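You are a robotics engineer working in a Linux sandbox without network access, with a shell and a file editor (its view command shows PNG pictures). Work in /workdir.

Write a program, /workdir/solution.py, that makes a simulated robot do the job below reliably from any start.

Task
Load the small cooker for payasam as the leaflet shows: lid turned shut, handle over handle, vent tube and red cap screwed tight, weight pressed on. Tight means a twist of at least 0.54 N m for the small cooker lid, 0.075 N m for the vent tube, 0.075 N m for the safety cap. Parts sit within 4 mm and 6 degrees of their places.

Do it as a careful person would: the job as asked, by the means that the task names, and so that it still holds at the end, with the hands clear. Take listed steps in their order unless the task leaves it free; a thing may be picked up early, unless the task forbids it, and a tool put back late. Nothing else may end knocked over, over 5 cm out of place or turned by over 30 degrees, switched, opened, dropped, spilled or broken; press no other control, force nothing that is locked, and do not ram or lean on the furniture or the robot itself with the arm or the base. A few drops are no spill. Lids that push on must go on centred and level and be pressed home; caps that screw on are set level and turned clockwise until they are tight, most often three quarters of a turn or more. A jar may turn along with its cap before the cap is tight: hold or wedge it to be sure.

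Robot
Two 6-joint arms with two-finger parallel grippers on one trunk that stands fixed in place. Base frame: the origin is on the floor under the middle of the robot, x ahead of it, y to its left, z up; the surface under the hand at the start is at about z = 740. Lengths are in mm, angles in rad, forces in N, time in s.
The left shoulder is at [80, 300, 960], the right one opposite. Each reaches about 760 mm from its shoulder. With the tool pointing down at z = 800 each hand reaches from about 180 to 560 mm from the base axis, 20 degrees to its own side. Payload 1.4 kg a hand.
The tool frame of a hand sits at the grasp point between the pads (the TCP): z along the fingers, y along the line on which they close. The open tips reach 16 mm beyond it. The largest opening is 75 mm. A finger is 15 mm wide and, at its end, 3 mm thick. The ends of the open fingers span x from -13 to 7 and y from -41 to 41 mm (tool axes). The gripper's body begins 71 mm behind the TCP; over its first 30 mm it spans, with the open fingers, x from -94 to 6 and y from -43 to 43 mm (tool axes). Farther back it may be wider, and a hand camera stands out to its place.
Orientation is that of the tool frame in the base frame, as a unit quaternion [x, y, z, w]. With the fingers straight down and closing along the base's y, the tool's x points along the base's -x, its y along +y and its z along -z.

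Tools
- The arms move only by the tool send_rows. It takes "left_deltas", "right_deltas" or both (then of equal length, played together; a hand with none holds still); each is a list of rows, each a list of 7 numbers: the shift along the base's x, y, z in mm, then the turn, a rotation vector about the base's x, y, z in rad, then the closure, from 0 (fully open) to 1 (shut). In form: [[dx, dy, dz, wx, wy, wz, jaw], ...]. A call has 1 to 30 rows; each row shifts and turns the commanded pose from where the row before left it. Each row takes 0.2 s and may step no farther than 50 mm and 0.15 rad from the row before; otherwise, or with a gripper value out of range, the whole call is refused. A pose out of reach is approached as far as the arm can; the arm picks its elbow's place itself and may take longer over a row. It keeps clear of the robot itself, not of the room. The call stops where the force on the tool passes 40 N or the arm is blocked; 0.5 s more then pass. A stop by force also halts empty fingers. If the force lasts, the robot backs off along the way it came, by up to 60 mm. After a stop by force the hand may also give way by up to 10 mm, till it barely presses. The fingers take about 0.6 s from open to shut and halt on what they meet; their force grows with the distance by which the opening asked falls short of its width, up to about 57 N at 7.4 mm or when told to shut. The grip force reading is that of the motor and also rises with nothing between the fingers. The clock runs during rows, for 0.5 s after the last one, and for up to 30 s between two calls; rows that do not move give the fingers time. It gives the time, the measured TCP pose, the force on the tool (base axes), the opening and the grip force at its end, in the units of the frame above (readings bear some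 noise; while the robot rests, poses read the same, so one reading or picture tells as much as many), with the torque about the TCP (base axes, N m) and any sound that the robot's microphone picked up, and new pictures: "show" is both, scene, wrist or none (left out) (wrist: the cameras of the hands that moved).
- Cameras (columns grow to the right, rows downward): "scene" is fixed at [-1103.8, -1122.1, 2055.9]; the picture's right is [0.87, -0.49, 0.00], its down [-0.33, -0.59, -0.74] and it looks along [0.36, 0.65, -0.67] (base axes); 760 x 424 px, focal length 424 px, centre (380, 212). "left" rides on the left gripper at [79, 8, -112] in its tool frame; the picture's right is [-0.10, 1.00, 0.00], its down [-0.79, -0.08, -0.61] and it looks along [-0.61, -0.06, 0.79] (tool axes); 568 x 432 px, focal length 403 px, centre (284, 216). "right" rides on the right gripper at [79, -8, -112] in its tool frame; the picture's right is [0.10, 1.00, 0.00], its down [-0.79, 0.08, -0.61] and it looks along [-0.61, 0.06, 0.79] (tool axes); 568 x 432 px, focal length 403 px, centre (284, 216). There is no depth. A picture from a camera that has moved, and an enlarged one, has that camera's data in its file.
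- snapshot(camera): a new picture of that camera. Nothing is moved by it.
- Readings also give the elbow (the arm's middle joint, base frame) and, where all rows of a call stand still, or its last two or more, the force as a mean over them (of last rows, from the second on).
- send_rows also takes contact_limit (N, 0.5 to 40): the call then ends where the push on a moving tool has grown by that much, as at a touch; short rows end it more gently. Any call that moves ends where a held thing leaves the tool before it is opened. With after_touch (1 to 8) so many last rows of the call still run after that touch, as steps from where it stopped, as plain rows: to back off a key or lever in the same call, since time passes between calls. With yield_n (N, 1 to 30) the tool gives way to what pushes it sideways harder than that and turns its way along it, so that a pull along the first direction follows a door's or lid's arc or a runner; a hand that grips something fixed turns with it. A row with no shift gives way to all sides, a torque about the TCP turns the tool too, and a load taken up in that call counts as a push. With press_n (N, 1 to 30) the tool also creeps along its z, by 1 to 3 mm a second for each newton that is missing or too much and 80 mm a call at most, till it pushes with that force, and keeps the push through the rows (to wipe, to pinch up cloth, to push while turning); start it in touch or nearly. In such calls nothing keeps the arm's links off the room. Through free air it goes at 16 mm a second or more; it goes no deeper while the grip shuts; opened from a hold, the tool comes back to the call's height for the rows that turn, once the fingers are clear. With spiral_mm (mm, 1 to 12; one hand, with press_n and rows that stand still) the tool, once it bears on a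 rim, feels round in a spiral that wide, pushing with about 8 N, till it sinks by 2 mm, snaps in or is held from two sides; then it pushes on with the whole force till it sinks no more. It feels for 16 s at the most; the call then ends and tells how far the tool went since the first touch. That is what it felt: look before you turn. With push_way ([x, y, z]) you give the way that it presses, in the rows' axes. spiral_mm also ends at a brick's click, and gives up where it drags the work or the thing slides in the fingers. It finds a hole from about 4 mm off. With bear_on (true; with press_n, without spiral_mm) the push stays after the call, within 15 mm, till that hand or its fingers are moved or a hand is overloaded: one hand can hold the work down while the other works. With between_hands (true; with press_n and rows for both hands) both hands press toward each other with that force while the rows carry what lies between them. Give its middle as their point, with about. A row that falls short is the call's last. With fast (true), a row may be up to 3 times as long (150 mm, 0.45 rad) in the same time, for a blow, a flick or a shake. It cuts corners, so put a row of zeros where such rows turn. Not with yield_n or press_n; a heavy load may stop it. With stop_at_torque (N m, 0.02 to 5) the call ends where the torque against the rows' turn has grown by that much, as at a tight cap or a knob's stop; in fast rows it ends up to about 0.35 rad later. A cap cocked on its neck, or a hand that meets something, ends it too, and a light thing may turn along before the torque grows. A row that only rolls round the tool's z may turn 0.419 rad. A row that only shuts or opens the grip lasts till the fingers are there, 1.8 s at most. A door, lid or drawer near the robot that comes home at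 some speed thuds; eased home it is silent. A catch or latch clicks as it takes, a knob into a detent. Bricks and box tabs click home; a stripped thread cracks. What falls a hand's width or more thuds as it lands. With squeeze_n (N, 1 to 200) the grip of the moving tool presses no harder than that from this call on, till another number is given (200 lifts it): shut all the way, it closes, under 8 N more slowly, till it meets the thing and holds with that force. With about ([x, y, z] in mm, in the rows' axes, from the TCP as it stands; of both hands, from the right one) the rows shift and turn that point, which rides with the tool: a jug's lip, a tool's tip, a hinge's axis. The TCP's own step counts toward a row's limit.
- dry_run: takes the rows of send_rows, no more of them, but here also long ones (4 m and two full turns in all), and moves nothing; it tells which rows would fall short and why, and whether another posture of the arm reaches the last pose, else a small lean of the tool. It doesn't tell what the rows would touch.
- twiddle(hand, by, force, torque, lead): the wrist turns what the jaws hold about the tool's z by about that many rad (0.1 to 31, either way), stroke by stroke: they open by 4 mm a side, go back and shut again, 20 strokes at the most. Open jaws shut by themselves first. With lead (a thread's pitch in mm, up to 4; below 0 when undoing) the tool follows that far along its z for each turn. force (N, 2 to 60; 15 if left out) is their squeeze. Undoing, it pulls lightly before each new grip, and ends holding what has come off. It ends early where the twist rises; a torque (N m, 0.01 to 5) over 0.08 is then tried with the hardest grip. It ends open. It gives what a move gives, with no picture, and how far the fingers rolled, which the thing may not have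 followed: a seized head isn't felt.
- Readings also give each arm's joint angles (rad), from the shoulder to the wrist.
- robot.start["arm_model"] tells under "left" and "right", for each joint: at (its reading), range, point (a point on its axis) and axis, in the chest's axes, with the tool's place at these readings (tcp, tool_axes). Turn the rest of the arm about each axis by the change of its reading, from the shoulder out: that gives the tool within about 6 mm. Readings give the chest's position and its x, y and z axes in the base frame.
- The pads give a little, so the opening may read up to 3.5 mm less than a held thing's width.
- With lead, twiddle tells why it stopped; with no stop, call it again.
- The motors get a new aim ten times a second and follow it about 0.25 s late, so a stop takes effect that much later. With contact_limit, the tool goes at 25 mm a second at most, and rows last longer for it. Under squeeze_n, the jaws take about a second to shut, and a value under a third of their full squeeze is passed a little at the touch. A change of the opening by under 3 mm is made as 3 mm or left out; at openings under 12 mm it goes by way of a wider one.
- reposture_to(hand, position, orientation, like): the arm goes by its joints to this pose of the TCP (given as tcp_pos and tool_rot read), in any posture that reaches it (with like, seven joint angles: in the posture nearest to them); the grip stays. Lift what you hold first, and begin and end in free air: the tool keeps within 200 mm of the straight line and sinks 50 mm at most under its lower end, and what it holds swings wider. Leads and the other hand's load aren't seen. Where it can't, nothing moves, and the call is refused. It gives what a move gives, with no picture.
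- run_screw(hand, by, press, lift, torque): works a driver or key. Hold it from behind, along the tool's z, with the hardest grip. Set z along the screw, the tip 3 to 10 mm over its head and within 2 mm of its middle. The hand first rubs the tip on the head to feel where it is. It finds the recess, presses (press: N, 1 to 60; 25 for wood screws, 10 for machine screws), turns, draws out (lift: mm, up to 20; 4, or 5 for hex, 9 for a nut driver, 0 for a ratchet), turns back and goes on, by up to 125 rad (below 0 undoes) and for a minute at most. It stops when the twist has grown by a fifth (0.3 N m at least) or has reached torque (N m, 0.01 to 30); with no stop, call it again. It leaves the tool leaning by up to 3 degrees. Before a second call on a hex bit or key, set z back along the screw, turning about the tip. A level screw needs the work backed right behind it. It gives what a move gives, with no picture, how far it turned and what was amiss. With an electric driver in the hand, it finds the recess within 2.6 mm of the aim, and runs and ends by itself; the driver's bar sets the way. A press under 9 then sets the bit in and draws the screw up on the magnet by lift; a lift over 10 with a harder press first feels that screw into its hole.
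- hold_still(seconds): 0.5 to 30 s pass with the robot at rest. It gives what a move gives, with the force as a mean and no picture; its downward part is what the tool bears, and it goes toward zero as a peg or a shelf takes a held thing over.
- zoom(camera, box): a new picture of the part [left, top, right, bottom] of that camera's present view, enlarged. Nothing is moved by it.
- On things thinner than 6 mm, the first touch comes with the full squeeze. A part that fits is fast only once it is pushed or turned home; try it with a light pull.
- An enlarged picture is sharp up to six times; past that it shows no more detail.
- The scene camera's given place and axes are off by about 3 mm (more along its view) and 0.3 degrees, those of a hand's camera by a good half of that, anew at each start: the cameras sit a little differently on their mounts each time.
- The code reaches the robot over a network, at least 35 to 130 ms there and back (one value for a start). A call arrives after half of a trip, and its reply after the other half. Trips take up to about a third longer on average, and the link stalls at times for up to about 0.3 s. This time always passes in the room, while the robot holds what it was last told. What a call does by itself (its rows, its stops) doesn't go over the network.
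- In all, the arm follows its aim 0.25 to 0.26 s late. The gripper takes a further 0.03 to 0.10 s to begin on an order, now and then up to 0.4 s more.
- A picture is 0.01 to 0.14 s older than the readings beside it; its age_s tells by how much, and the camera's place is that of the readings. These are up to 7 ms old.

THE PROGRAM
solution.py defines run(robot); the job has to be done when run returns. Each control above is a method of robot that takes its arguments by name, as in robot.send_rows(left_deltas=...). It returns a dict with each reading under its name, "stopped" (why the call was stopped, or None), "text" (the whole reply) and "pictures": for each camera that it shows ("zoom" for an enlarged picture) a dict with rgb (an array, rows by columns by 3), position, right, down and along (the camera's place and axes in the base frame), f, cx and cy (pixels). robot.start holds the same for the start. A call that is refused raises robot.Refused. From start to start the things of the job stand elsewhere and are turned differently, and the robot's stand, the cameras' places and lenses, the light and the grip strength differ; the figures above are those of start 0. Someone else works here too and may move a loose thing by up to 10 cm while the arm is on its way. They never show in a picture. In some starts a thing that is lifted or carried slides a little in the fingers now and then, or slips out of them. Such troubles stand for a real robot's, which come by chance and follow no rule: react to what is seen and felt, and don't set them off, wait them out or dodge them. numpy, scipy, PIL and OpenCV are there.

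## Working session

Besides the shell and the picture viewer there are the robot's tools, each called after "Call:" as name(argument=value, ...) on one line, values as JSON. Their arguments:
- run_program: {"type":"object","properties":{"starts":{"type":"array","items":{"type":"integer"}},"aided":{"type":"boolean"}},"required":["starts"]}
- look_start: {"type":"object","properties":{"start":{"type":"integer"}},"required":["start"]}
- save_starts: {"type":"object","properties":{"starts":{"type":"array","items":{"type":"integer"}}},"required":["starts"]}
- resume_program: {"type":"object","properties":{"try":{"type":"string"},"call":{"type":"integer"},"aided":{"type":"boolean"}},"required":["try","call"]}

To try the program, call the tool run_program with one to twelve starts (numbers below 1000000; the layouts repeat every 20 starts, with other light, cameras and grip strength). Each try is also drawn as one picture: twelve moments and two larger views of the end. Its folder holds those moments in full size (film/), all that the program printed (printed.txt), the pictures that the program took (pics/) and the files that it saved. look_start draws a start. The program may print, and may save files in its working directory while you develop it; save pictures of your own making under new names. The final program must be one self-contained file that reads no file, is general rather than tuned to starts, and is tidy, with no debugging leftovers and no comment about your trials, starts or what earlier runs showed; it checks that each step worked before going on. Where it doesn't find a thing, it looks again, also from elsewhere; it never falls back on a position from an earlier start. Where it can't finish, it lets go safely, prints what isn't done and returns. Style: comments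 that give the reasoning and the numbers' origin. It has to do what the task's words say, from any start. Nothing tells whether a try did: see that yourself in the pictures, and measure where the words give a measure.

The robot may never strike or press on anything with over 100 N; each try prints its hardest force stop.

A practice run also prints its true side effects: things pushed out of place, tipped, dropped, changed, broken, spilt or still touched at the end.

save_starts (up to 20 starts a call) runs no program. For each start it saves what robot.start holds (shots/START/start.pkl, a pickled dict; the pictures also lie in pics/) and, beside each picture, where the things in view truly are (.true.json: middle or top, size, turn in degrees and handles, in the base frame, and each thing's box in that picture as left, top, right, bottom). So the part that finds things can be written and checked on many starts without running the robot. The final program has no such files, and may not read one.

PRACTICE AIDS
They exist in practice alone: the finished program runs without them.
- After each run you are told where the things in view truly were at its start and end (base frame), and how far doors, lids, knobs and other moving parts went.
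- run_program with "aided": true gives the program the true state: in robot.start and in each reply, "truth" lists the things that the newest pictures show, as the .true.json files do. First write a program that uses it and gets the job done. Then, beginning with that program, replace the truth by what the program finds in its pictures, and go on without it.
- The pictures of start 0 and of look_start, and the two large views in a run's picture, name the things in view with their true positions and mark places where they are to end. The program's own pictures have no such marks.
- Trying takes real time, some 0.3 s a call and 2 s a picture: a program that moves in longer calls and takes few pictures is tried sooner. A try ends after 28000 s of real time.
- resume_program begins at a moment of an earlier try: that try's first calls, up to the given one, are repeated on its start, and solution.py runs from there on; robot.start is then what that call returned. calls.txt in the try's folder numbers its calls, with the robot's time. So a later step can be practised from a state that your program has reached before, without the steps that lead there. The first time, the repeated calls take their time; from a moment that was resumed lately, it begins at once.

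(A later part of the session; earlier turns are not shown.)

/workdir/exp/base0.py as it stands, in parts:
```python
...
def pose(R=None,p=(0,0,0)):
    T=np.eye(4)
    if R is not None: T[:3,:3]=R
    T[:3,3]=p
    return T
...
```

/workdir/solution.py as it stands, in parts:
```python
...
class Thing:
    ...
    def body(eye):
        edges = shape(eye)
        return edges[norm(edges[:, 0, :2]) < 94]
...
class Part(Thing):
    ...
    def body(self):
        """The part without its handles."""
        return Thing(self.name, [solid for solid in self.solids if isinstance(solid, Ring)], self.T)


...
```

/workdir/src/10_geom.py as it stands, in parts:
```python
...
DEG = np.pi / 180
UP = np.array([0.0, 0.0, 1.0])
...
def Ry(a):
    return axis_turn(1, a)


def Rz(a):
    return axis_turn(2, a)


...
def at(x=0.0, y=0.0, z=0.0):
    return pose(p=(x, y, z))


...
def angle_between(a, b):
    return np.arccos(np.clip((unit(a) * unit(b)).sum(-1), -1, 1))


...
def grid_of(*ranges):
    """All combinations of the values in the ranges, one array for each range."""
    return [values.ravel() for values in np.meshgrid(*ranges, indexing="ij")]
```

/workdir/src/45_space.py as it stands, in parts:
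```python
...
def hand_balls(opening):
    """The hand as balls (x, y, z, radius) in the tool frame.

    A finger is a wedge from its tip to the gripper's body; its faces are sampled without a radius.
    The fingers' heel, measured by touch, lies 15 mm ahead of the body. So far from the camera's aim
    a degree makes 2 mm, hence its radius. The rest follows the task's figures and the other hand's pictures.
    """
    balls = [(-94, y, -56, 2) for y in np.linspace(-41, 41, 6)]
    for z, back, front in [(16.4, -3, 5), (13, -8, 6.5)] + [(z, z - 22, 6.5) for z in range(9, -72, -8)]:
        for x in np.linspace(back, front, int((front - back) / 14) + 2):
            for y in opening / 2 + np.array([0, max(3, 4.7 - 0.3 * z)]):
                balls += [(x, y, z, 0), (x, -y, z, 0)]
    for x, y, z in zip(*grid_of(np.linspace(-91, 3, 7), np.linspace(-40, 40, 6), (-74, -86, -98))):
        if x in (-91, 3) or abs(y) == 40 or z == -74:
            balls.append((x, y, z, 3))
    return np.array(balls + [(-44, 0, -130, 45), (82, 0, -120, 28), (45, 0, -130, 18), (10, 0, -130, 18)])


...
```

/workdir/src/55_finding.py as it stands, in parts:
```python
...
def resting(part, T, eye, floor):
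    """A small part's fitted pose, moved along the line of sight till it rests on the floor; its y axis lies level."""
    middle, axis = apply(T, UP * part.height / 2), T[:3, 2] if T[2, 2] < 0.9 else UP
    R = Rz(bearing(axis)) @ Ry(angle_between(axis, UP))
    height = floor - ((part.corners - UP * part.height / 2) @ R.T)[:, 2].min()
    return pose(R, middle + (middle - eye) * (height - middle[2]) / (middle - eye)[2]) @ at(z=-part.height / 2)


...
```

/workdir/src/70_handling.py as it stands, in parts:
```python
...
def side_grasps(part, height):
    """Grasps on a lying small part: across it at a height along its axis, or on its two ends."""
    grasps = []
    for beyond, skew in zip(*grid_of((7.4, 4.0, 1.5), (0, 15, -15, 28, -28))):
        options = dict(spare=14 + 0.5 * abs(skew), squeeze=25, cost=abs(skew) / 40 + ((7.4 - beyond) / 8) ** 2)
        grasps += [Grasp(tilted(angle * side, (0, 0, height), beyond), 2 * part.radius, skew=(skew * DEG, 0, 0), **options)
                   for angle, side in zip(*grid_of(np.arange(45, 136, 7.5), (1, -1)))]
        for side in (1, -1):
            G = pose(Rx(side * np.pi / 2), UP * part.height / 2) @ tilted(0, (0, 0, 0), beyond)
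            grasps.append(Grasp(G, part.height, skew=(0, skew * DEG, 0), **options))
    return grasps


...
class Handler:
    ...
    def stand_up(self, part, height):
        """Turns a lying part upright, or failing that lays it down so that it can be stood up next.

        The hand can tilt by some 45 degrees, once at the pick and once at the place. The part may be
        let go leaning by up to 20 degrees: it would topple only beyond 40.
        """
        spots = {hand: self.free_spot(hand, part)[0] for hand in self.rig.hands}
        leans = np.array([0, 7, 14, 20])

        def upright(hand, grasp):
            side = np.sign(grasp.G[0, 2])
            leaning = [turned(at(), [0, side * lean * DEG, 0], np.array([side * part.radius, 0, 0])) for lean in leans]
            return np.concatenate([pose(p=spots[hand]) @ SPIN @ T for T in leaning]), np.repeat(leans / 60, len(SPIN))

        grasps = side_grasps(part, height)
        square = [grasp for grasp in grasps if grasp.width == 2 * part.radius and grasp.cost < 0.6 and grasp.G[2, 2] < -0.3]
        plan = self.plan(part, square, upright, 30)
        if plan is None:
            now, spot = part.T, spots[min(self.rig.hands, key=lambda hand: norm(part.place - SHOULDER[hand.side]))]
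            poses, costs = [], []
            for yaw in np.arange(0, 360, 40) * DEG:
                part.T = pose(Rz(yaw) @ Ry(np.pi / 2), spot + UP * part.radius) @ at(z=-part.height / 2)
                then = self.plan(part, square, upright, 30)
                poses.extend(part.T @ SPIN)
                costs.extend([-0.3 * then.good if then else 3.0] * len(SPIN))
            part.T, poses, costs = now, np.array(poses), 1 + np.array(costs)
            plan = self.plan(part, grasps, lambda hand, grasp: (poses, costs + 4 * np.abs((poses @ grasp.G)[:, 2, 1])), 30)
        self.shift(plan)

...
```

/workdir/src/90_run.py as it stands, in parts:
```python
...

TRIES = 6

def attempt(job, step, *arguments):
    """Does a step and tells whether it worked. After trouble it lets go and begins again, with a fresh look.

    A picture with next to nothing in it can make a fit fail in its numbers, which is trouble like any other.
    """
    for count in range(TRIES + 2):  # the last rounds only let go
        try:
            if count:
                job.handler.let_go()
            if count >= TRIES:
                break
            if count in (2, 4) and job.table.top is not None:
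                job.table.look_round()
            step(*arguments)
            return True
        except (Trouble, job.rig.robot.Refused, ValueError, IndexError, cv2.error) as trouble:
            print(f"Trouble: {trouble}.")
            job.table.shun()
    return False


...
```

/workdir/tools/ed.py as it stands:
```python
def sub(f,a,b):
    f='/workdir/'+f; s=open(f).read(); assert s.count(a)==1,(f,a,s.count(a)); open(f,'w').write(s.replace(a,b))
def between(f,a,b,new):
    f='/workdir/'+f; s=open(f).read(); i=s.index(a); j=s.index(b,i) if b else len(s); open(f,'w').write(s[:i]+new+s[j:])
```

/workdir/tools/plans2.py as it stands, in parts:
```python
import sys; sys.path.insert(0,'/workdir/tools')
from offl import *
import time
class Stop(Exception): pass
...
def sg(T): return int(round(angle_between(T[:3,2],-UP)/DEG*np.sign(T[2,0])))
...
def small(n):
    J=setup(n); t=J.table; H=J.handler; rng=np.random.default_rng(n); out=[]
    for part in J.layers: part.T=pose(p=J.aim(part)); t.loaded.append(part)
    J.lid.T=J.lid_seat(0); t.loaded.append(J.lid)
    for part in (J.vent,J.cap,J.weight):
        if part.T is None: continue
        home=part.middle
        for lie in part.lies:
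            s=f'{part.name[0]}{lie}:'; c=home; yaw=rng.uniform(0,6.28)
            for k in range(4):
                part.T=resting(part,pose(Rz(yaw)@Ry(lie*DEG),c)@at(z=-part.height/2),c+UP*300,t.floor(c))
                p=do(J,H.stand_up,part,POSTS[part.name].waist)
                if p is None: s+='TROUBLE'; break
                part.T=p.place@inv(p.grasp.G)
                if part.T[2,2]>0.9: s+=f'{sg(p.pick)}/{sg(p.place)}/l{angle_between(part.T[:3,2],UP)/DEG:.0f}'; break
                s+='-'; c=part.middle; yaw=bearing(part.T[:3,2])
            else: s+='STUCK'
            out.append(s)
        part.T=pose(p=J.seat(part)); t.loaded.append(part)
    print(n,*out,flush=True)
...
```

```bash
cd /workdir && cat runs/07[5-7]*/printed.txt runs/06[0-9]*/printed.txt runs/07[0-4]*/printed.txt | grep Trouble | sed 's/(stopped.*//' | sort | uniq -c | sort -rn; for f in $(grep -l "TROUBLE the lid is not where" runs/0[5-8]*/log.txt); do echo $f; grep '^#' $f | grep -B5 "TROUBLE the lid is not where" | sed 's/  */ /g' | cut -c1-130 | head -7; done | head -70; grep -c "lid is not where" runs/07[5-7]*/printed.txt | grep -v ":0"
```

```text
     20 Trouble: the lid is not where it was.
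      9 Trouble: the fingers met something beside the vent tube.
      8 Trouble: the vent tube is nowhere to be seen.
      4 Trouble: the right hand was stopped on its way 
      4 Trouble: the red cap is no longer on its stud.
      4 Trouble: the lid does not turn shut.
      4 Trouble: the jaggery pan is not where it was.
      4 Trouble: the fingers met something beside the weight.
      4 Trouble: the dal pan is not where it was.
      4 Trouble: the cooker is not where it was.
      3 Trouble: the weight slipped out of the fingers.
      3 Trouble: the jaggery pan slipped out of the fingers.
      3 Trouble: the grid is not where it was.
      3 Trouble: the gasket is not where it was.
      3 Trouble: the fingers don't get round both handles.
      2 Trouble: the vent tube slipped out of the fingers.
      2 Trouble: the vent tube is not where it was.
      2 Trouble: the pan cover is not where it was.
      2 Trouble: the lid does not hang in the fingers as it should.
      2 Trouble: the grid slipped out of the fingers.
      2 Trouble: the fingers met something beside the jaggery pan.
      1 Trouble: the weight met something on its way down.
      1 Trouble: the weight is nowhere to be seen.
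      1 Trouble: the pan cover slipped out of the fingers.
      1 Trouble: the lid slipped out of the fingers.
      1 Trouble: the left hand would have to go beyond its reach.
      1 Trouble: the fingers met something beside the pan cover.
      1 Trouble: the fingers did not close on the vent tube as they should.
      1 Trouble: the fingers did not close on the lid as they should.
      1 Trouble: the fingers did not close on the grid as they should.
      1 Trouble: the dal pan slipped out of the fingers.
      1 Trouble: no hand can take the part where it lies.
runs/050_start72/log.txt
# 362 fit fit_large body l s0.59 n223 d[-2.02 -0.59 2.53] tilt0.0 
# 365 fit fit_large lid l s0.58 n108 d[1.47 0.01 1.1 ] tilt0.0 err[ 2.27 -1.99 1.1 ]
# 365 fit fit_large lid l s0.66 n125 d[ 1.3 -0.01 1.24] tilt0.4 err[ 2.1 -2. 1.24]
# 367 fit fit_large lid l s0.56 n110 d[-0.31 0.03 1.31] tilt0.0 err[ 1.95 -1.96 1.31]
# 367 fit fit_large lid l s0.63 n123 d[-0.28 0.15 1.31] tilt0.4 err[ 1.98 -1.84 1.31]
# 367 TROUBLE the lid is not where it was
runs/052_start123/log.txt
# 268 plan lid left 2.04 pick[469. 369. 803.] z[ 0.41 -0.02 -0.91] place[344. -67. 911.] z[-0.06 -0.4 -0.91] w7.8
# 271 fit fit_large body l s0.59 n61 d[-0.73 2.15 0.14] tilt0.0 
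# 271 fit fit_large body l s0.71 n298 d[0.04 3.22 0.84] tilt0.0 
# 274 fit fit_large lid l s0.69 n119 d[ 1.04 -0.67 -1.02] tilt0.0 err[ 5.02 -1.07 -1.02]
# 274 fit fit_large lid l s0.68 n118 d[ 1.26 -0.65 -1.13] tilt0.1 err[ 5.23 -1.05 -1.13]
# 274 TROUBLE the lid is not where it was
runs/052_start126/log.txt
# 389 fit on_cooker lid r s0.43 n90 d[ 2.16 -1.06 0.96] tilt7.0 err[ 2.82 -0.39 0.96]
# 389 fit on_cooker lid r s0.53 n110 d[ 0.04 0.15 -0.19] tilt7.1 err[ 2.87 -0.24 0.76]
# 389 see_lid False apart24.5 TRUE[ 0.65 0.02 112. ] y165 t0 TRUE[ 335.71 -160.45 740. ] y140 t0
# 389 plan lid right 2.44 pick[ 332. -160. 911.] z[ 0.12 -0.02 -0.99] place[ 350. -163. 910.] z[ 0. 0. -1.] w7.8
# 392 fit fit_large lid r s0.37 n79 d[0.43 2.62 2.4 ] tilt7.1 err[3.3 2.38 3.16]
# 392 TROUBLE the lid is not where it was
runs/058_start152/log.txt
# 343 plan lid left 2.19 pick[345. 477. 803.] z[ 0.21 0.01 -0.98] place[349. -14. 911.] z[-0.03 -0.21 -0.98] w7.8
# 346 fit fit_large body l s0.72 n54 d[-1.98 0.47 0.23] tilt0.0 
# 346 fit fit_large body l s0.67 n225 d[-1.81 1.72 1.15] tilt0.0 
# 349 fit fit_large lid l s0.56 n107 d[0.34 1.1 0.05] tilt0.0 err[ 1.21 -0.08 0.05]
# 349 fit fit_large lid l s0.62 n118 d[0.36 1.09 0.2 ] tilt0.5 err[ 1.23 -0.09 0.2 ]
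# 349 TROUBLE the lid is not where it was
runs/058_start155/log.txt
# 364 plan lid left 2.04 pick[458. 339. 803.] z[ 0.41 0.01 -0.91] place[343. -65. 911.] z[-0.07 -0.4 -0.91] w7.8
# 367 fit fit_large body l s0.73 n49 d[ 1.96 -2.07 -1.65] tilt0.0 
# 367 fit fit_large body l s0.75 n285 d[ 2.48 -1.21 -1.32] tilt0.0 
# 370 fit fit_large lid l s0.67 n116 d[1.11 0.46 0.09] tilt0.0 err[ 4.34 -0.99 0.09]
# 370 fit fit_large lid l s0.65 n115 d[1.06 0.42 0.06] tilt0.2 err[ 4.3 -1.03 0.06]
# 370 TROUBLE the lid is not where it was
runs/067_start210/log.txt
# 399 fit on_cooker lid r s0.53 n123 d[ 1.84 0.29 -0.1 ] tilt2.9 err[ 1.93 -0.46 -0.1 ]
# 399 fit on_cooker lid r s0.61 n152 d[-0.28 0.2 -0.22] tilt2.5 err[ 1.65 -0.26 -0.32]
# 399 see_lid False apart25.5 TRUE[ 0.59 0.07 112. ] y167 t0 TRUE[ 341.18 -149.87 740. ] y141 t0
# 399 plan lid right 2.43 pick[ 345. -149. 910.] z[-0.03 -0.03 -1. ] place[ 341. -152. 910.] z[ 0. 0. -1.] w7.8
# 403 fit fit_large lid r s0.35 n74 d[3.81 1.21 0.09] tilt2.5 err[ 5.46 0.95 -0.23]
# 403 TROUBLE the lid is not where it was
runs/067_start215/log.txt
# 581 fit fit_large body l s0.44 n43 d[-5.15 -3.83 2.1 ] tilt0.0 
# 581 fit fit_large body l s0.70 n267 d[-3.17 1.5 0.43] tilt0.0 
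# 584 fit fit_large lid l s0.71 n121 d[ 0.02 0.37 -0.64] tilt0.0 err[ 2.08 -1.76 -0.64]
# 584 fit fit_large lid l s0.63 n112 d[-0.06 0.01 0.02] tilt0.0 err[ 2.03 -1.75 -0.62]
# 584 fit fit_large lid l s0.63 n112 d[ 0.07 0.38 -0.72] tilt0.1 err[ 2.13 -1.75 -0.72]
# 584 TROUBLE the lid is not where it was
runs/067_start216/log.txt
# 291 fit on_cooker lid r s0.66 n154 d[ 0.02 0.17 -0.14] tilt2.4 err[ 1.94 -1.63 -0.26]
# 291 see_lid False apart24.2 TRUE[ 0.43 0.22 112. ] y164 t0 TRUE[ 341.71 -110.45 740. ] y140 t0
# 291 plan lid right 2.36 pick[ 345. -110. 910.] z[-0.02 -0.03 -1. ] place[ 343. -114. 910.] z[ 0. 0. -1.] w7.8
# 295 fit fit_large lid r s0.42 n89 d[1.08 1.85 1.59] tilt2.4 err[3.02 0.22 1.33]
# 297 fit fit_large lid r s0.34 n67 d[0.54 1.08 0.86] tilt2.4 err[3.56 1.3 0.6 ]
# 297 TROUBLE the lid is not where it was
runs/068_start216/log.txt
# 74 fit see_handles <lambda> r s0.60 n34 d[0.09 0.17 0.89] tilt0.0 
# 74 see_handles lid173.2 apart18.7 TRUE[ 0.26 -1.13 112. ] y173 t0 TRUE[ 333.38 -116.72 740. ] y154 t0
# 74 plan lid right 2.44 pick[ 337. -119. 910.] z[-0. 0. -1.] place[ 337. -119. 910.] z[ 0. 0. -1.] w7.8
# 77 fit fit_large lid r s0.44 n92 d[-0.54 -0.42 0.01] tilt0.0 err[ 2.65 -0.77 0.01]
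# 80 fit fit_large lid r s0.39 n77 d[ 0.75 -0.81 1.43] tilt0.0 err[ 3.4 -1.57 1.43]
# 80 TROUBLE the lid is not where it was
runs/072_start216/log.txt
# 73 fit see_handles <lambda> r s0.59 n35 d[0.08 0.25 1.15] tilt0.0 
# 73 see_handles lid175.4 apart20.1 TRUE[ 0.12 -0.14 112. ] y175 t0 TRUE[ 334.7 -118.05 740. ] y155 t0
# 73 plan lid right 2.44 pick[ 337. -119. 910.] z[-0. 0. -1.] place[ 337. -119. 910.] z[ 0. 0. -1.] w7.8
# 76 fit fit_large lid r s0.52 n108 d[-0.32 -1.06 1.27] tilt0.0 err[ 2.28 -1.56 1.27]
# 78 fit fit_large lid r s0.44 n88 d[ 0.65 -0.09 1.32] tilt0.0 err[ 2.93 -1.64 1.32]
# 78 TROUBLE the lid is not where it was
runs/075_start219/printed.txt:1
runs/076_start223/printed.txt:1
runs/077_start232/printed.txt:1
runs/077_start233/printed.txt:1
runs/077_start255/printed.txt:1
```

```bash
cd /workdir && sed -n 1,18p src/55_finding.py; sed -n 108,127p src/55_finding.py; sed -n 281,339p src/80_steps.py; sed -n 446,467p src/80_steps.py
```

```text
# ---------------------------------------------------------------- finding things from above

CELL = 2.0
MAP = np.stack(np.meshgrid(np.arange(120, 900, CELL), np.arange(-860, 640, CELL), 0, indexing="ij"), -1)[:, :, 0]
SPIN = pose(Rz(np.arange(0, 360, 10) * DEG))
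# The share of its edges that a fit needs to count as found. Shapes laid on the wrong thing stay under 0.35.
FOUND = 0.4


def borne_out(found, least=FOUND, handle=False, points=25):
    """Whether a fit is to be trusted. A pot's circles fit at any turn, so a handle in view has to fit, too."""
    far = found.hits[norm((found.points - found.place)[:, :2]) > 97]
    handle_fits = far.mean() > 0.25 if len(far) >= (10 if handle else 24) else not handle
    return found.support > least and found.count >= points and handle_fits




def fit_part(part, view, guess, shifts, turns, about, hidden=None, shape=None):
    """Fits a part, or another shape that it has in this view."""
    if part.face == "holed":
        return fit_holes(view, guess, shifts, turns, about, hidden)
    shapes = [shape or part.shape] + ([part.slim] if part.slim and guess[2, 2] < 0.5 else [])
    return max((fit(shape, [view], guess, shifts, turns, about, hidden, 0.25 if part.small else 0.5) for shape in shapes),
               key=lambda found: found.support)


def fit_turned(shape, view, guess, shifts, turns, about, hidden=None):
    """Fits a shape with a handle. Its circles fit at any turn, so the turn is then sought on its own."""
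    found = fit(shape, [view], guess, shifts, turns, about, hidden)
    T, _ = best_of(shape(apply(inv(found.T), view.eye)), found.T @ pose(Rz(np.arange(-45, 46) * DEG)), [view], 1.0)
    if norm(gap(T, found.T)[1]) < 1.5 * DEG:
        return found
    return max(found, fit(shape, [view], T, (1.5, 1.5, 2), np.minimum(turns, 1), about, hidden), key=lambda found: found.support)


    # ------------------------------------------------------------ the lid

    def lid_seat(self, turn):
        return pose(Rz(self.cooker.yaw + turn), self.cooker.place + UP * LID_SEAT)

    def see_lid(self):
        """Finds the lid, and notes how it is turned if it lies on the cooker. Tells whether it is seated there."""
        table, cooker, lid = self.table, self.cooker, self.lid

        def on_cooker(view):
            found = fit_turned(lid.shape, view, lid.T, (5, 5, 4), (3, 3, 3), lid.middle)
            return borne_out(found, handle=True) and found.place[2] > TABLE + LID_SEAT - 6 and found

        view = lid in table.loaded and table.look_over(lid)
        table.unload(lid)
        found = (view and on_cooker(view)) or on_cooker(table.locate(lid))
        if not found:
            return False
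        # Seated, it may seem to lean by 3 degrees and to lie 1 mm high. Riding, it leans by 4 or more and lies 5 mm high.
        tilt, height = angle_between(found.T[:3, 2], UP) / DEG, max(found.place[2] - TABLE - LID_SEAT, 0)
        seated = height < 4.5 and tilt + height < 6
        # Its skirt centres a seated lid on the cooker. One that rides on the rim has to go toward its high side,
        # the farther the more it leans: 4 degrees go with 3 to 8 mm, 10 with 18.
        axis = found.place - (0 if seated else max(2.5, 2.2 * tilt - 5) * unit(found.T[:3, 2] * [1, 1, 0]))
        table.put(cooker, pose(Rz(cooker.yaw), [*axis[:2], TABLE]))
        table.loaded.append(lid)
        lid.T = self.lid_seat(bearing(found.T[:3, 0]) - cooker.yaw) if seated else found.T
        return seated

    def lid_is_seated(self):
        """A lid that seems to ride gets a second look from elsewhere, since one that has caught must not be pulled at."""
        seated = self.see_lid()
        if not seated and self.lid in self.table.loaded:
            self.table.shun()
            seated = self.see_lid()
        return seated

    @property
    def apart(self):
        """How far the lid has yet to turn."""
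        return wrap(self.lid.yaw - self.cooker.yaw)

    def see_handles(self, hand):
        """Notes how lid and cooker are turned, as a hand over their handles sees it."""
        view, cooker, lid = hand.look(), self.cooker, self.lid
        if not self.table.measure(lid, view):
            raise Trouble("the cooker is not where it was")
        shape, hidden, on_top = lambda eye: handle_outline(eye, 84, 85, 100), hidden_by([lid]), lid.T

        def score(T):
            points, tangents = seen_edges(shape, view, T, hidden)
            return view.closeness(points, tangents, 0.8).sum() if len(points) else 0

        guess = max(pose(Rz(lid.yaw + np.arange(-42, 20, 0.7) * DEG), cooker.place), key=score)
        found = fit(shape, [view], guess, (0.7, 0.7, 1.5), (0, 0, 0.7), hidden=hidden)
        if found.support > FOUND and found.count > 12:  # once in line, the cooker's handle does not show
            self.table.put(cooker, pose(Rz(bearing(apply(found.T, [130, 0, 0]) - cooker.place)), cooker.place))
            lid.T = on_top

            self.put_lid_on()

    def close_lid(self):
        """Gets the lid on and turned against its stop.

        Leaning by 20 degrees across both handles in line the fingers are 43 mm apart, and 1.85 mm more for each degree
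        that the lid stops short. If it meets no stop, it slides on till they are 34 mm apart, which is 5 degrees past.
        """
        for count in range(14):
            if not self.lid_is_seated():
                shifted_in_vain = self.lid in self.table.loaded and count % 4 == 3
                self.put_lid_aside() if shifted_in_vain else self.put_lid_on()
            elif len(self.stops) > 2 or min(self.stops, default=0) < -IN_LINE:
                self.reseat_lid()
            elif self.apart > SPANNED:
                self.swing_lid(ARROW - CAUGHT - 4 * DEG)
            elif opening := self.squeeze_handles(20 * DEG):
                self.stops.append((opening - 43) / 1.85 * DEG)
                if abs(self.stops[-1]) < IN_LINE and abs(self.apart) < 5 * DEG:
                    return
        raise Trouble("the lid does not turn shut")
```

```bash
cd /workdir && python3 - <<'EOF'
import sys; sys.path.insert(0,'/workdir/tools')
from ed import *
sub('src/70_handling.py','np.arange(45, 136, 7.5)','np.arange(30, 151, 7.5)')
sub('src/70_handling.py','''            poses, costs = [], []
            for yaw in np.arange(0, 360, 40) * DEG:
                part.T = pose(Rz(yaw) @ Ry(np.pi / 2), spot + UP * part.radius) @ at(z=-part.height / 2)
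''','''            poses, costs, present = [], [], min(part.lies, key=lambda lie: abs(np.cos(lie * DEG) - now[2, 2]))
            for yaw, lie in zip(*grid_of(np.arange(0, 360, 40) * DEG, np.unique([90, present]) * DEG)):
                part.T = resting(part, pose(Rz(yaw) @ Ry(lie), spot) @ at(z=-part.height / 2), spot + UP, spot[2])
''')
sub('tools/plans2.py',"s+='-'; c=part.middle;","lie=round(angle_between(part.T[:3,2],UP)/DEG); s+=f'({sg(p.pick)}>{lie})'; c=part.middle;")
sub('tools/plans2.py',"for part in (J.vent,J.cap,J.weight):","for part in (J.vent,J.cap,J.weight)[:int(os.environ.get('NP',3))]:")
sub('tools/plans2.py',"import time","import time, os")
EOF
export OMP_NUM_THREADS=1 OPENBLAS_NUM_THREADS=1 NP=1; timeout 560 python3 tools/plans2.py small $(seq 0 8) > /tmp/small_new.txt & timeout 560 python3 tools/plans2.py small $(seq 9 19) > /tmp/small_new2.txt; wait; cat /tmp/small_new.txt /tmp/small_new2.txt
```

```text
0 v74:-44/30/l0 v90:-45/25/l20 v109:(-11>90)23/-47/l20
1 v74:-44/30/l0 v90:(-30>90)23/-47/l20 v109:(-20>90)-45/31/l14
2 v74:-37/38/l0 v90:-45/31/l14 v109:(11>90)-37/32/l20
3 v74:20/-47/l20 v90:31/-46/l14 v109:(3>90)-37/32/l20
4 v74:(-46>74)21/-45/l7 v90:-46/31/l14 v109:TROUBLE
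5 v74:-21/40/l20 v90:(-30>90)-45/31/l14 v109:(-34>90)-45/31/l14
6 v74:-36/38/l0 v90:(0>90)-45/31/l14 v109:(-21>90)-45/31/l14
7 v74:-36/38/l0 v90:(-23>90)23/-47/l20 v109:(10>90)-45/31/l14
8 v74:(-37>74)-44/30/l0 v90:(-45>90)23/-47/l20 v109:(-44>90)-45/31/l14
9 v74:(-38>74)-29/31/l14 v90:-45/31/l14 v109:-49/40/l20
10 v74:(-31>74)-21/32/l20 v90:(-30>90)-45/31/l14 v109:(37>109)-51/40/l20
11 v74:(-43>90)-45/31/l14 v90:-45/31/l14 v109:-49/40/l20
12 v74:-36/38/l0 v90:27/-47/l20 v109:(19>90)-45/31/l14
13 v74:6/-47/l20 v90:27/-47/l20 v109:(12>90)38/-45/l7
14
15 v74:(-34>90)-45/31/l14 v90:TROUBLE v109:TROUBLE
16 v74:-44/30/l0 v90:-45/31/l14 v109:(19>90)38/-45/l7
17 v74:(-16>74)36/-38/l0 v90:-39/32/l20 v109:-49/40/l20
18
19 v74:-44/30/l0 v90:(-30>90)37/-45/l7 v109:(-44>90)-45/31/l14
```

```bash
cd /workdir && python3 - <<'EOF'
import sys; sys.path.insert(0,'/workdir/tools')
from ed import *
sub('src/90_run.py','TRIES = 6','TRIES = 8')
sub('src/90_run.py','count in (2, 4) and','count in (2, 4, 6) and')
sub('src/45_space.py','''    The fingers' heel, measured by touch, lies 15 mm ahead of the body. So far from the camera's aim
    a degree makes 2 mm, hence its radius. The rest follows the task's figures and the other hand's pictures.
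''','''    The fingers' heel lies 15 mm ahead of the body (measured by touch); its radius allows for one degree
    of error in the tool's tilt. The rest follows the task's figures and the other hand's pictures.
''')
EOF
cat src/*.py > solution.py; cp solution.py final_v4.py; diff final_v3.py solution.py; python3 -m py_compile solution.py; awk 'length>135' solution.py | wc -l; df -h /workdir | tail -1
```

```text
757c757,758
<     The rest follows the task's figures and the other hand's pictures.
---
>     The fingers' heel lies 15 mm ahead of the body (measured by touch); its radius allows for one degree
>     of error in the tool's tilt. The rest follows the task's figures and the other hand's pictures.
759c760
<     balls = []
---
>     balls = [(-94, y, -56, 2) for y in np.linspace(-41, 41, 6)]
1129,1130c1130,1131
<     """Whether the inside of a fitted shape is as red as only the cap is."""
<     return found.count > 0 and np.median(sample(view.greenness(), view.project((found.points + found.points.mean(0)) / 2))) < -0.4
---
>     """Whether the inside of a fitted shape is as red as only the cap is: wood reaches -0.2, the cap in deep shade -0.35."""
>     return found.count > 0 and np.median(sample(view.greenness(), view.project((found.points + found.points.mean(0)) / 2))) < -0.27
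1636c1637
<                    for angle, side in zip(*grid_of(np.arange(45, 136, 7.5), (1, -1)))]
---
>                    for angle, side in zip(*grid_of(np.arange(30, 151, 7.5), (1, -1)))]
1906c1907
<         square = [grasp for grasp in grasps if grasp.width < part.height and grasp.cost < 0.6 and grasp.G[2, 2] < -0.3]
---
>         square = [grasp for grasp in grasps if grasp.width == 2 * part.radius and grasp.cost < 0.6 and grasp.G[2, 2] < -0.3]
1910,1912c1911,1913
<             poses, costs = [], []
<             for yaw in np.arange(0, 360, 40) * DEG:
<                 part.T = pose(Rz(yaw) @ Ry(np.pi / 2), spot + UP * part.radius) @ at(z=-part.height / 2)
---
>             poses, costs, present = [], [], min(part.lies, key=lambda lie: abs(np.cos(lie * DEG) - now[2, 2]))
>             for yaw, lie in zip(*grid_of(np.arange(0, 360, 40) * DEG, np.unique([90, present]) * DEG)):
>                 part.T = resting(part, pose(Rz(yaw) @ Ry(lie), spot) @ at(z=-part.height / 2), spot + UP, spot[2])
2604c2605
< TRIES = 6
---
> TRIES = 8
2618c2619
<             if count in (2, 4) and job.table.top is not None:
---
>             if count in (2, 4, 6) and job.table.top is not None:
0
/dev/vda        252G  3.3G   78G   5% /
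```

Call:
run_program(starts=[270,275,264,268,273,277,279,262])

```text
start 270: the program ran to its end; ended at 2007 s after 933 calls; force stops 0; side effects: none; picture: runs/082_start270/film.png
truly, at the start (base frame, mm): small cooker middle [403.0, -184.0, 801.0], turned 179.0 degrees; cooker grid middle [533.0, 13.0, 753.0], turned 89.0 degrees; dal pan middle [360.0, -365.0, 762.0], turned 90.0 degrees; jaggery pan middle [510.0, -365.0, 762.0], turned 90.0 degrees; pan cover middle [373.0, 17.0, 757.0], turned 89.0 degrees; rubber gasket middle [435.0, -605.0, 749.0], turned 90.0 degrees; small cooker lid middle [458.0, 212.0, 769.0], turned -91.0 degrees; vent tube middle [607.0, -310.0, 750.0], turned -49.0 degrees; safety cap middle [322.0, -577.0, 751.0], turned -7.0 degrees; whistle weight middle [361.0, -454.0, 756.0], turned 5.0 degrees; green tray middle [435.0, -505.0, 746.0], turned -90.0 degrees; green tray middle [456.0, 155.0, 746.0], turned -91.0 degrees
truly, at the end (base frame, mm): small cooker middle [323.0, -110.0, 801.0], turned 119.0 degrees; small cooker lid middle [321.0, -105.0, 877.0], turned 118.0 degrees; vent tube middle [343.0, -147.0, 909.0], turned 167.0 degrees; whistle weight middle [343.0, -147.0, 929.0], turned 55.0 degrees; green tray middle [435.0, -505.0, 746.0], turned -90.0 degrees; green tray middle [457.0, 155.0, 746.0], turned -91.0 degrees
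Trouble: the right hand was stopped on its way (stopped in row 4 (right hand): the held thing left the tool; the commanded pose is now the measured one).
Trouble: the right hand was stopped on its way (stopped in row 19 (right hand): the held thing left the tool; the commanded pose is now the measured one).
Trouble: the vent tube slipped out of the fingers.
Trouble: the right hand was stopped on its way (stopped in row 5 (right hand): the held thing left the tool; the commanded pose is now the measured one).
Trouble: the weight slipped out of the fingers.
Trouble: the weight slipped out of the fingers.
Done.

start 275: the program ran to its end; ended at 1518 s after 708 calls; force stops 0; side effects: none; picture: runs/082_start275/film.png
truly, at the start (base frame, mm): small cooker middle [461.0, -82.0, 801.0], turned -179.0 degrees; cooker grid middle [541.0, 96.0, 753.0], turned 90.0 degrees; dal pan middle [360.0, -277.0, 762.0], turned 93.0 degrees; jaggery pan middle [509.0, -269.0, 762.0], turned 93.0 degrees; pan cover middle [381.0, 95.0, 757.0], turned 90.0 degrees; rubber gasket middle [492.0, -505.0, 749.0], turned -158.0 degrees; small cooker lid middle [459.0, 293.0, 769.0], turned -90.0 degrees; vent tube middle [596.0, -363.0, 754.0], turned 23.0 degrees; safety cap middle [399.0, -367.0, 751.0], turned -136.0 degrees; whistle weight middle [329.0, -443.0, 756.0], turned -15.0 degrees; green tray middle [460.0, 236.0, 746.0], turned -90.0 degrees; green tray middle [441.0, -413.0, 746.0], turned -87.0 degrees
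truly, at the end (base frame, mm): small cooker middle [314.0, -39.0, 801.0], turned 134.0 degrees; small cooker lid middle [311.0, -34.0, 877.0], turned 133.0 degrees; vent tube middle [344.0, -70.0, 909.0], turned 45.0 degrees; safety cap middle [379.0, -108.0, 901.0], turned 5.0 degrees; whistle weight middle [344.0, -70.0, 929.0], turned 17.0 degrees; green tray middle [441.0, -413.0, 746.0], turned -87.0 degrees; green tray middle [460.0, 236.0, 746.0], turned -90.0 degrees
Trouble: the lid is not where it was.
Done.

start 264: the program ran to its end; ended at 1511 s after 731 calls; force stops 0; side effects: none; picture: runs/082_start264/film.png
truly, at the start (base frame, mm): small cooker middle [483.0, -162.0, 801.0], turned 180.0 degrees; cooker grid middle [550.0, 33.0, 753.0], turned 92.0 degrees; dal pan middle [410.0, -365.0, 762.0], turned 90.0 degrees; jaggery pan middle [560.0, -365.0, 762.0], turned 90.0 degrees; pan cover middle [390.0, 29.0, 757.0], turned 92.0 degrees; rubber gasket middle [485.0, -605.0, 749.0], turned 90.0 degrees; small cooker lid middle [464.0, 228.0, 769.0], turned -88.0 degrees; safety cap middle [353.0, -445.0, 751.0], turned -99.0 degrees; whistle weight middle [421.0, -466.0, 756.0], turned -176.0 degrees; green tray middle [466.0, 171.0, 746.0], turned -88.0 degrees; green tray middle [485.0, -505.0, 746.0], turned -90.0 degrees
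truly, at the end (base frame, mm): small cooker middle [372.0, -86.0, 801.0], turned 117.0 degrees; small cooker lid middle [369.0, -82.0, 877.0], turned 118.0 degrees; vent tube middle [391.0, -124.0, 909.0], turned 162.0 degrees; whistle weight middle [391.0, -124.0, 929.0], turned 57.0 degrees; green tray middle [485.0, -505.0, 746.0], turned -90.0 degrees; green tray middle [466.0, 171.0, 746.0], turned -88.0 degrees
Done.

start 268: the program ran to its end; ended at 1842 s after 859 calls; force stops 0; side effects: none; picture: runs/082_start268/film.png
truly, at the start (base frame, mm): small cooker middle [505.0, -131.0, 801.0], turned 179.0 degrees; cooker grid middle [592.0, 79.0, 753.0], turned 95.0 degrees; dal pan middle [441.0, -322.0, 762.0], turned -97.0 degrees; jaggery pan middle [577.0, -302.0, 762.0], turned 2.0 degrees; pan cover middle [433.0, 66.0, 757.0], turned 95.0 degrees; rubber gasket middle [485.0, -555.0, 749.0], turned 90.0 degrees; small cooker lid middle [497.0, 269.0, 769.0], turned -85.0 degrees; vent tube middle [654.0, -491.0, 750.0], turned -23.0 degrees; safety cap middle [372.0, -535.0, 751.0], turned 83.0 degrees; whistle weight middle [310.0, -331.0, 752.0], turned -99.0 degrees; green tray middle [485.0, -455.0, 746.0], turned -90.0 degrees; green tray middle [502.0, 212.0, 746.0], turned -85.0 degrees
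truly, at the end (base frame, mm): small cooker middle [357.0, -48.0, 801.0], turned 111.0 degrees; small cooker lid middle [355.0, -43.0, 877.0], turned 111.0 degrees; vent tube middle [372.0, -88.0, 909.0], turned -60.0 degrees; safety cap middle [391.0, -136.0, 901.0], turned -152.0 degrees; whistle weight middle [372.0, -88.0, 929.0], turned -111.0 degrees; green tray middle [485.0, -455.0, 746.0], turned -90.0 degrees; green tray middle [502.0, 212.0, 746.0], turned -85.0 degrees
Trouble: the grid slipped out of the fingers.
Trouble: the vent tube is no longer on its stud.
Trouble: the vent tube is no longer on its stud.
Done.

start 273: the program ran to its end; ended at 1484 s after 689 calls; force stops 0; side effects: none; picture: runs/082_start273/film.png
truly, at the start (base frame, mm): small cooker middle [411.0, -81.0, 801.0], turned 177.0 degrees; cooker grid middle [461.0, 107.0, 753.0], turned 85.0 degrees; dal pan middle [310.0, -265.0, 762.0], turned 90.0 degrees; jaggery pan middle [460.0, -265.0, 762.0], turned 90.0 degrees; pan cover middle [302.0, 120.0, 757.0], turned 85.0 degrees; rubber gasket middle [400.0, -507.0, 749.0], turned 96.0 degrees; small cooker lid middle [398.0, 310.0, 769.0], turned -95.0 degrees; vent tube middle [508.0, -378.0, 754.0], turned 140.0 degrees; safety cap middle [304.0, -385.0, 751.0], turned 111.0 degrees; green tray middle [385.0, -405.0, 746.0], turned -90.0 degrees; green tray middle [393.0, 253.0, 746.0], turned -95.0 degrees
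truly, at the end (base frame, mm): small cooker middle [319.0, -41.0, 801.0], turned 127.0 degrees; small cooker lid middle [316.0, -37.0, 877.0], turned 126.0 degrees; vent tube middle [344.0, -75.0, 909.0], turned -156.0 degrees; safety cap middle [375.0, -117.0, 901.0], turned -111.0 degrees; whistle weight middle [344.0, -75.0, 929.0], turned 126.0 degrees; green tray middle [385.0, -405.0, 746.0], turned -90.0 degrees; green tray middle [393.0, 253.0, 746.0], turned -95.0 degrees
Trouble: the cooker is not where it was.
Trouble: the jaggery pan is not where it was.
Done.

start 277: the program ran to its end; ended at 1965 s after 889 calls; force stops 0; side effects: none; picture: runs/082_start277/film.png
truly, at the start (base frame, mm): small cooker middle [415.0, -120.0, 801.0], turned 175.0 degrees; cooker grid middle [495.0, 77.0, 753.0], turned 88.0 degrees; dal pan middle [369.0, -310.0, 762.0], turned 83.0 degrees; jaggery pan middle [497.0, -316.0, 762.0], turned 90.0 degrees; pan cover middle [335.0, 83.0, 757.0], turned 88.0 degrees; rubber gasket middle [424.0, -557.0, 749.0], turned 90.0 degrees; small cooker lid middle [422.0, 277.0, 769.0], turned -92.0 degrees; vent tube middle [547.0, -496.0, 754.0], turned 17.0 degrees; safety cap middle [471.0, -427.0, 751.0], turned 115.0 degrees; whistle weight middle [307.0, -460.0, 756.0], turned 43.0 degrees; green tray middle [420.0, 220.0, 746.0], turned -92.0 degrees; green tray middle [423.0, -457.0, 746.0], turned -90.0 degrees
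truly, at the end (base frame, mm): small cooker middle [307.0, -58.0, 801.0], turned 137.0 degrees; small cooker lid middle [304.0, -54.0, 877.0], turned 136.0 degrees; vent tube middle [338.0, -87.0, 909.0], turned -13.0 degrees; safety cap middle [376.0, -123.0, 901.0], turned -106.0 degrees; whistle weight middle [338.0, -87.0, 929.0], turned -82.0 degrees; green tray middle [423.0, -457.0, 746.0], turned -90.0 degrees; green tray middle [420.0, 220.0, 746.0], turned -92.0 degrees
Trouble: the pan cover slipped out of the fingers.
Trouble: the lid slipped out of the fingers.
Trouble: the cooker is not where it was.
Done.

start 279: the program ran to its end; ended at 1859 s after 904 calls; force stops 0; side effects: none; picture: runs/082_start279/film.png
truly, at the start (base frame, mm): small cooker middle [448.0, -32.0, 801.0], turned -180.0 degrees; cooker grid middle [503.0, 153.0, 753.0], turned 88.0 degrees; dal pan middle [357.0, -211.0, 762.0], turned 90.0 degrees; jaggery pan middle [507.0, -211.0, 762.0], turned 90.0 degrees; pan cover middle [343.0, 160.0, 757.0], turned 88.0 degrees; rubber gasket middle [431.0, -451.0, 749.0], turned 90.0 degrees; small cooker lid middle [431.0, 353.0, 769.0], turned -92.0 degrees; vent tube middle [609.0, -227.0, 750.0], turned 25.0 degrees; safety cap middle [447.0, -339.0, 751.0], turned 133.0 degrees; whistle weight middle [316.0, -354.0, 756.0], turned 169.0 degrees; green tray middle [431.0, -351.0, 746.0], turned -90.0 degrees; green tray middle [429.0, 296.0, 746.0], turned -92.0 degrees; yellow tray middle [440.0, -765.0, 757.0], turned -90.0 degrees
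truly, at the end (base frame, mm): small cooker middle [329.0, -1.0, 801.0], turned 106.0 degrees; small cooker lid middle [328.0, 4.0, 877.0], turned 105.0 degrees; vent tube middle [341.0, -42.0, 909.0], turned -48.0 degrees; whistle weight middle [316.0, -352.0, 757.0], turned 80.0 degrees; green tray middle [431.0, -351.0, 746.0], turned -90.0 degrees; green tray middle [429.0, 296.0, 746.0], turned -92.0 degrees; yellow tray middle [440.0, -765.0, 757.0], turned -90.0 degrees
Trouble: the fingers met something beside the weight.
Trouble: the fingers met something beside the weight.
Trouble: the fingers met something beside the weight.
Trouble: the fingers met something beside the weight.
Trouble: the fingers met something beside the weight.
Trouble: the fingers met something beside the weight.
Trouble: the fingers met something beside the weight.
Trouble: the fingers met something beside the weight.
Not done: press on the weight; take the hands clear.

start 262: the program ran to its end; ended at 1414 s after 691 calls; force stops 0; side effects: none; picture: runs/082_start262/film.png
truly, at the start (base frame, mm): small cooker middle [445.0, -130.0, 801.0], turned 180.0 degrees; cooker grid middle [549.0, 55.0, 753.0], turned 91.0 degrees; dal pan middle [360.0, -315.0, 762.0], turned 90.0 degrees; jaggery pan middle [497.0, -302.0, 762.0], turned 90.0 degrees; pan cover middle [374.0, 56.0, 758.0], turned -30.0 degrees; rubber gasket middle [467.0, -560.0, 749.0], turned 90.0 degrees; small cooker lid middle [437.0, 308.0, 769.0], turned 144.0 degrees; vent tube middle [616.0, -338.0, 750.0], turned -80.0 degrees; safety cap middle [346.0, -500.0, 751.0], turned 104.0 degrees; whistle weight middle [373.0, -424.0, 756.0], turned -143.0 degrees; green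 tray middle [467.0, 194.0, 746.0], turned -89.0 degrees; green tray middle [435.0, -455.0, 746.0], turned -90.0 degrees
truly, at the end (base frame, mm): small cooker middle [337.0, -62.0, 801.0], turned 105.0 degrees; small cooker lid middle [337.0, -57.0, 877.0], turned 103.0 degrees; vent tube middle [348.0, -103.0, 909.0], turned -55.0 degrees; safety cap middle [360.0, -154.0, 901.0], turned -145.0 degrees; whistle weight middle [348.0, -103.0, 929.0], turned -23.0 degrees; green tray middle [435.0, -455.0, 746.0], turned -90.0 degrees; green tray middle [467.0, 194.0, 746.0], turned -89.0 degrees
Trouble: the jaggery pan is not where it was.
Trouble: the weight is not where it was.
Done.
```

```bash
cd /workdir && cat tools/sheet.py | head -20; ls runs/082_start279/pics/*.png | wc -l; ls runs/082_start279/pics/*.png | tail -12 | xargs -n1 basename | tr '\n' ' '; tail -22 runs/082_start279/calls.txt | awk '{printf "%s:%s%s ", $1, substr($4,1,1), ($4=="zoom"?"":sprintf("%.1f",$2-p)); p=$2}'
```

```text
# sheet.py RUN from to [cols] [width] [all] -> pics/a.png : an unaided try's own pictures with numbers in a range
import sys,glob,os,cv2,numpy as np
run,a,b=sys.argv[1],int(sys.argv[2]),int(sys.argv[3]); cols=int(sys.argv[4]) if len(sys.argv)>4 else 6; w=int(sys.argv[5]) if len(sys.argv)>5 else 236
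num=lambda f:int(os.path.basename(f).split('_')[0])
fs=[f for f in sorted(glob.glob(f'/workdir/runs/{run}/pics/*.png'),key=num) if a<=num(f)<=b and (len(sys.argv)>6 or 'zoom' not in f)]
print(len(fs),[num(f) for f in fs][:60]); ims=[]
for f in fs[:48]:
    im=cv2.imread(f); im=cv2.resize(im if 'zoom' in f else im[:340],(w,int(w*0.6)),interpolation=cv2.INTER_AREA); cv2.putText(im,os.path.basename(f)[:-4].replace('_left','L').replace('_right','R').replace('_zoom','z'),(3,16),0,0.5,(0,255,255),2); ims.append(im)
while len(ims)%cols: ims.append(ims[0]*0)
cv2.imwrite('/workdir/pics/a.png',np.vstack([np.hstack(ims[k:k+cols]) for k in range(0,len(ims),cols)]))
269
937_right.png 938_zoom.png 942_right.png 943_zoom.png 949_right.png 950_zoom.png 954_right.png 955_zoom.png 959_right.png 960_zoom.png 964_right.png 965_zoom.png 883:s1823.8 884:s1.0 885:s5.0 886:s0.7 887:z 888:s1.1 889:s6.6 890:s1.2 891:s0.7 892:z 893:s4.0 894:s6.4 895:s0.7 896:z 897:s1.4 898:s0.7 899:s0.8 900:s0.8 901:z 902:s1.0 903:s0.8 904:s1.8 
```

View /workdir/runs/082_start279/film.png

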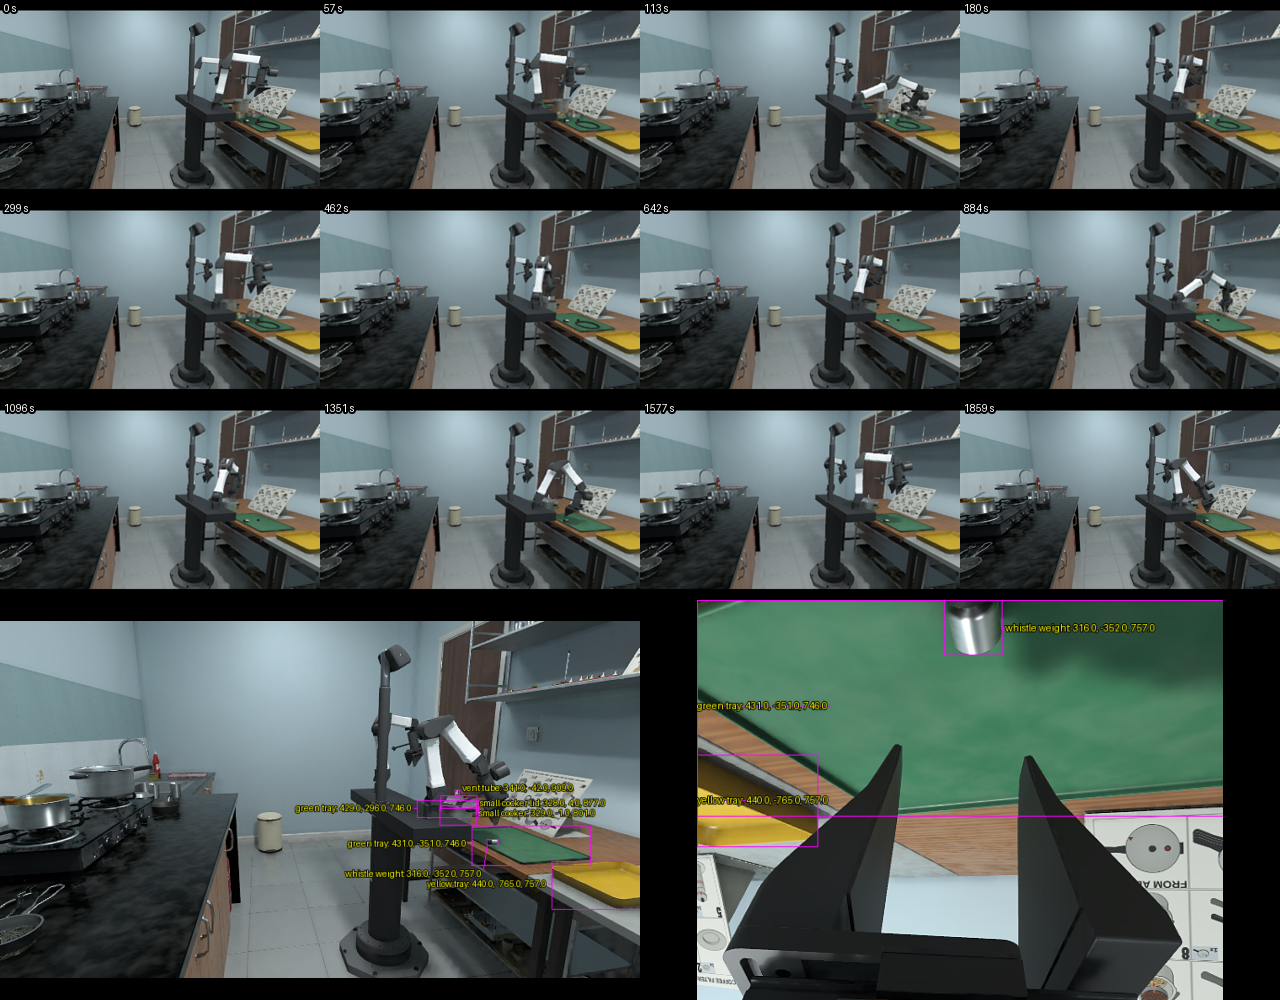

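```bash
cd /workdir && cat > exp/probe279.py <<'EOF'
def run(robot):
    r=robot.start
    print('\n'.join(l for l in r['text'].split('\n') if not l.startswith(('left','chest'))))
    jaw=1-r['right_gripper_width']/75
    print(robot.dry_run(right_deltas=[[0,0,-5,0,0,0,jaw]]*5)['text'][:700])
EOF
cp exp/probe279.py solution.py; python3 tools/sheet.py 082_start279 700 965 8 180 | head -1 | cut -c1-300
```

```text
77 [701, 706, 714, 716, 718, 720, 723, 725, 727, 729, 734, 736, 738, 740, 742, 744, 746, 748, 752, 757, 762, 766, 772, 779, 783, 787, 792, 800, 802, 804, 806, 809, 811, 813, 816, 820, 822, 824, 826, 828, 830, 832, 834, 838, 843, 848, 854, 859, 866, 870, 874, 879, 887, 889, 891, 893, 896, 898, 900, 9
```

Call:
resume_program(try="082_start279", call=902, aided=true)

```text
start 279: the program ran to its end; ended at 1857 s after 1 calls; force stops 0; side effects: none; picture: runs/083_start279/film.png
truly, at the start (base frame, mm): small cooker middle [448.0, -32.0, 801.0], turned -180.0 degrees; cooker grid middle [503.0, 153.0, 753.0], turned 88.0 degrees; dal pan middle [357.0, -211.0, 762.0], turned 90.0 degrees; jaggery pan middle [507.0, -211.0, 762.0], turned 90.0 degrees; pan cover middle [343.0, 160.0, 757.0], turned 88.0 degrees; rubber gasket middle [431.0, -451.0, 749.0], turned 90.0 degrees; small cooker lid middle [431.0, 353.0, 769.0], turned -92.0 degrees; vent tube middle [609.0, -227.0, 750.0], turned 25.0 degrees; safety cap middle [447.0, -339.0, 751.0], turned 133.0 degrees; whistle weight middle [316.0, -354.0, 756.0], turned 169.0 degrees; green tray middle [431.0, -351.0, 746.0], turned -90.0 degrees; green tray middle [429.0, 296.0, 746.0], turned -92.0 degrees; yellow tray middle [440.0, -765.0, 757.0], turned -90.0 degrees
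truly, at the end (base frame, mm): small cooker middle [329.0, -1.0, 801.0], turned 106.0 degrees; cooker grid middle [342.0, -42.0, 753.0], turned 52.0 degrees; dal pan middle [342.0, -41.0, 774.0], turned 90.0 degrees; jaggery pan middle [342.0, -42.0, 805.0], turned 10.0 degrees; pan cover middle [342.0, -43.0, 829.0], turned -107.0 degrees; small cooker lid middle [328.0, 4.0, 877.0], turned 105.0 degrees; vent tube middle [341.0, -42.0, 909.0], turned -48.0 degrees; whistle weight middle [316.0, -352.0, 757.0], turned 80.0 degrees; green tray middle [431.0, -351.0, 746.0], turned -90.0 degrees; green tray middle [429.0, 296.0, 746.0], turned -92.0 degrees; yellow tray middle [440.0, -765.0, 757.0], turned -90.0 degrees; yellow dumpling middle [625.0, -295.0, 489.0], turned 179.0 degrees
time: 1856.5
right_tcp_pos: [311.2, -352.7, 816.2]
right_tool_rot: [0.18, 0.935, -0.068, 0.297]
right_contact_force: [0.1, 0.8, 0.5]
right_ft_torque: [0.02, 0.05, 0.02]
right_gripper_width: 46.9
right_gripper_force: 0.0
right_joint angles: [-0.134, -0.141, 0.0, 2.765, -0.082, 1.733, 0.197]
right_elbow: [43.0, -298.1, 1220.9]
right hand out of reach, approached as far as the arm can: row 1 (row 1: the arm would meet the robot's body; short by 7.0 mm and 0.0 rad)
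right joints allow a turn about the tool's z of: [1.92, 0.0]
right hand would fall short: row 1, 2, 3, 4, 5 (row 1: the arm would meet the robot's body; short by 5.0 mm and 0.0 rad; no clear posture reaches the last pose from here; it does with the tool turned by [-0.192, 0.07, -0.157] rad about the base axes)
```

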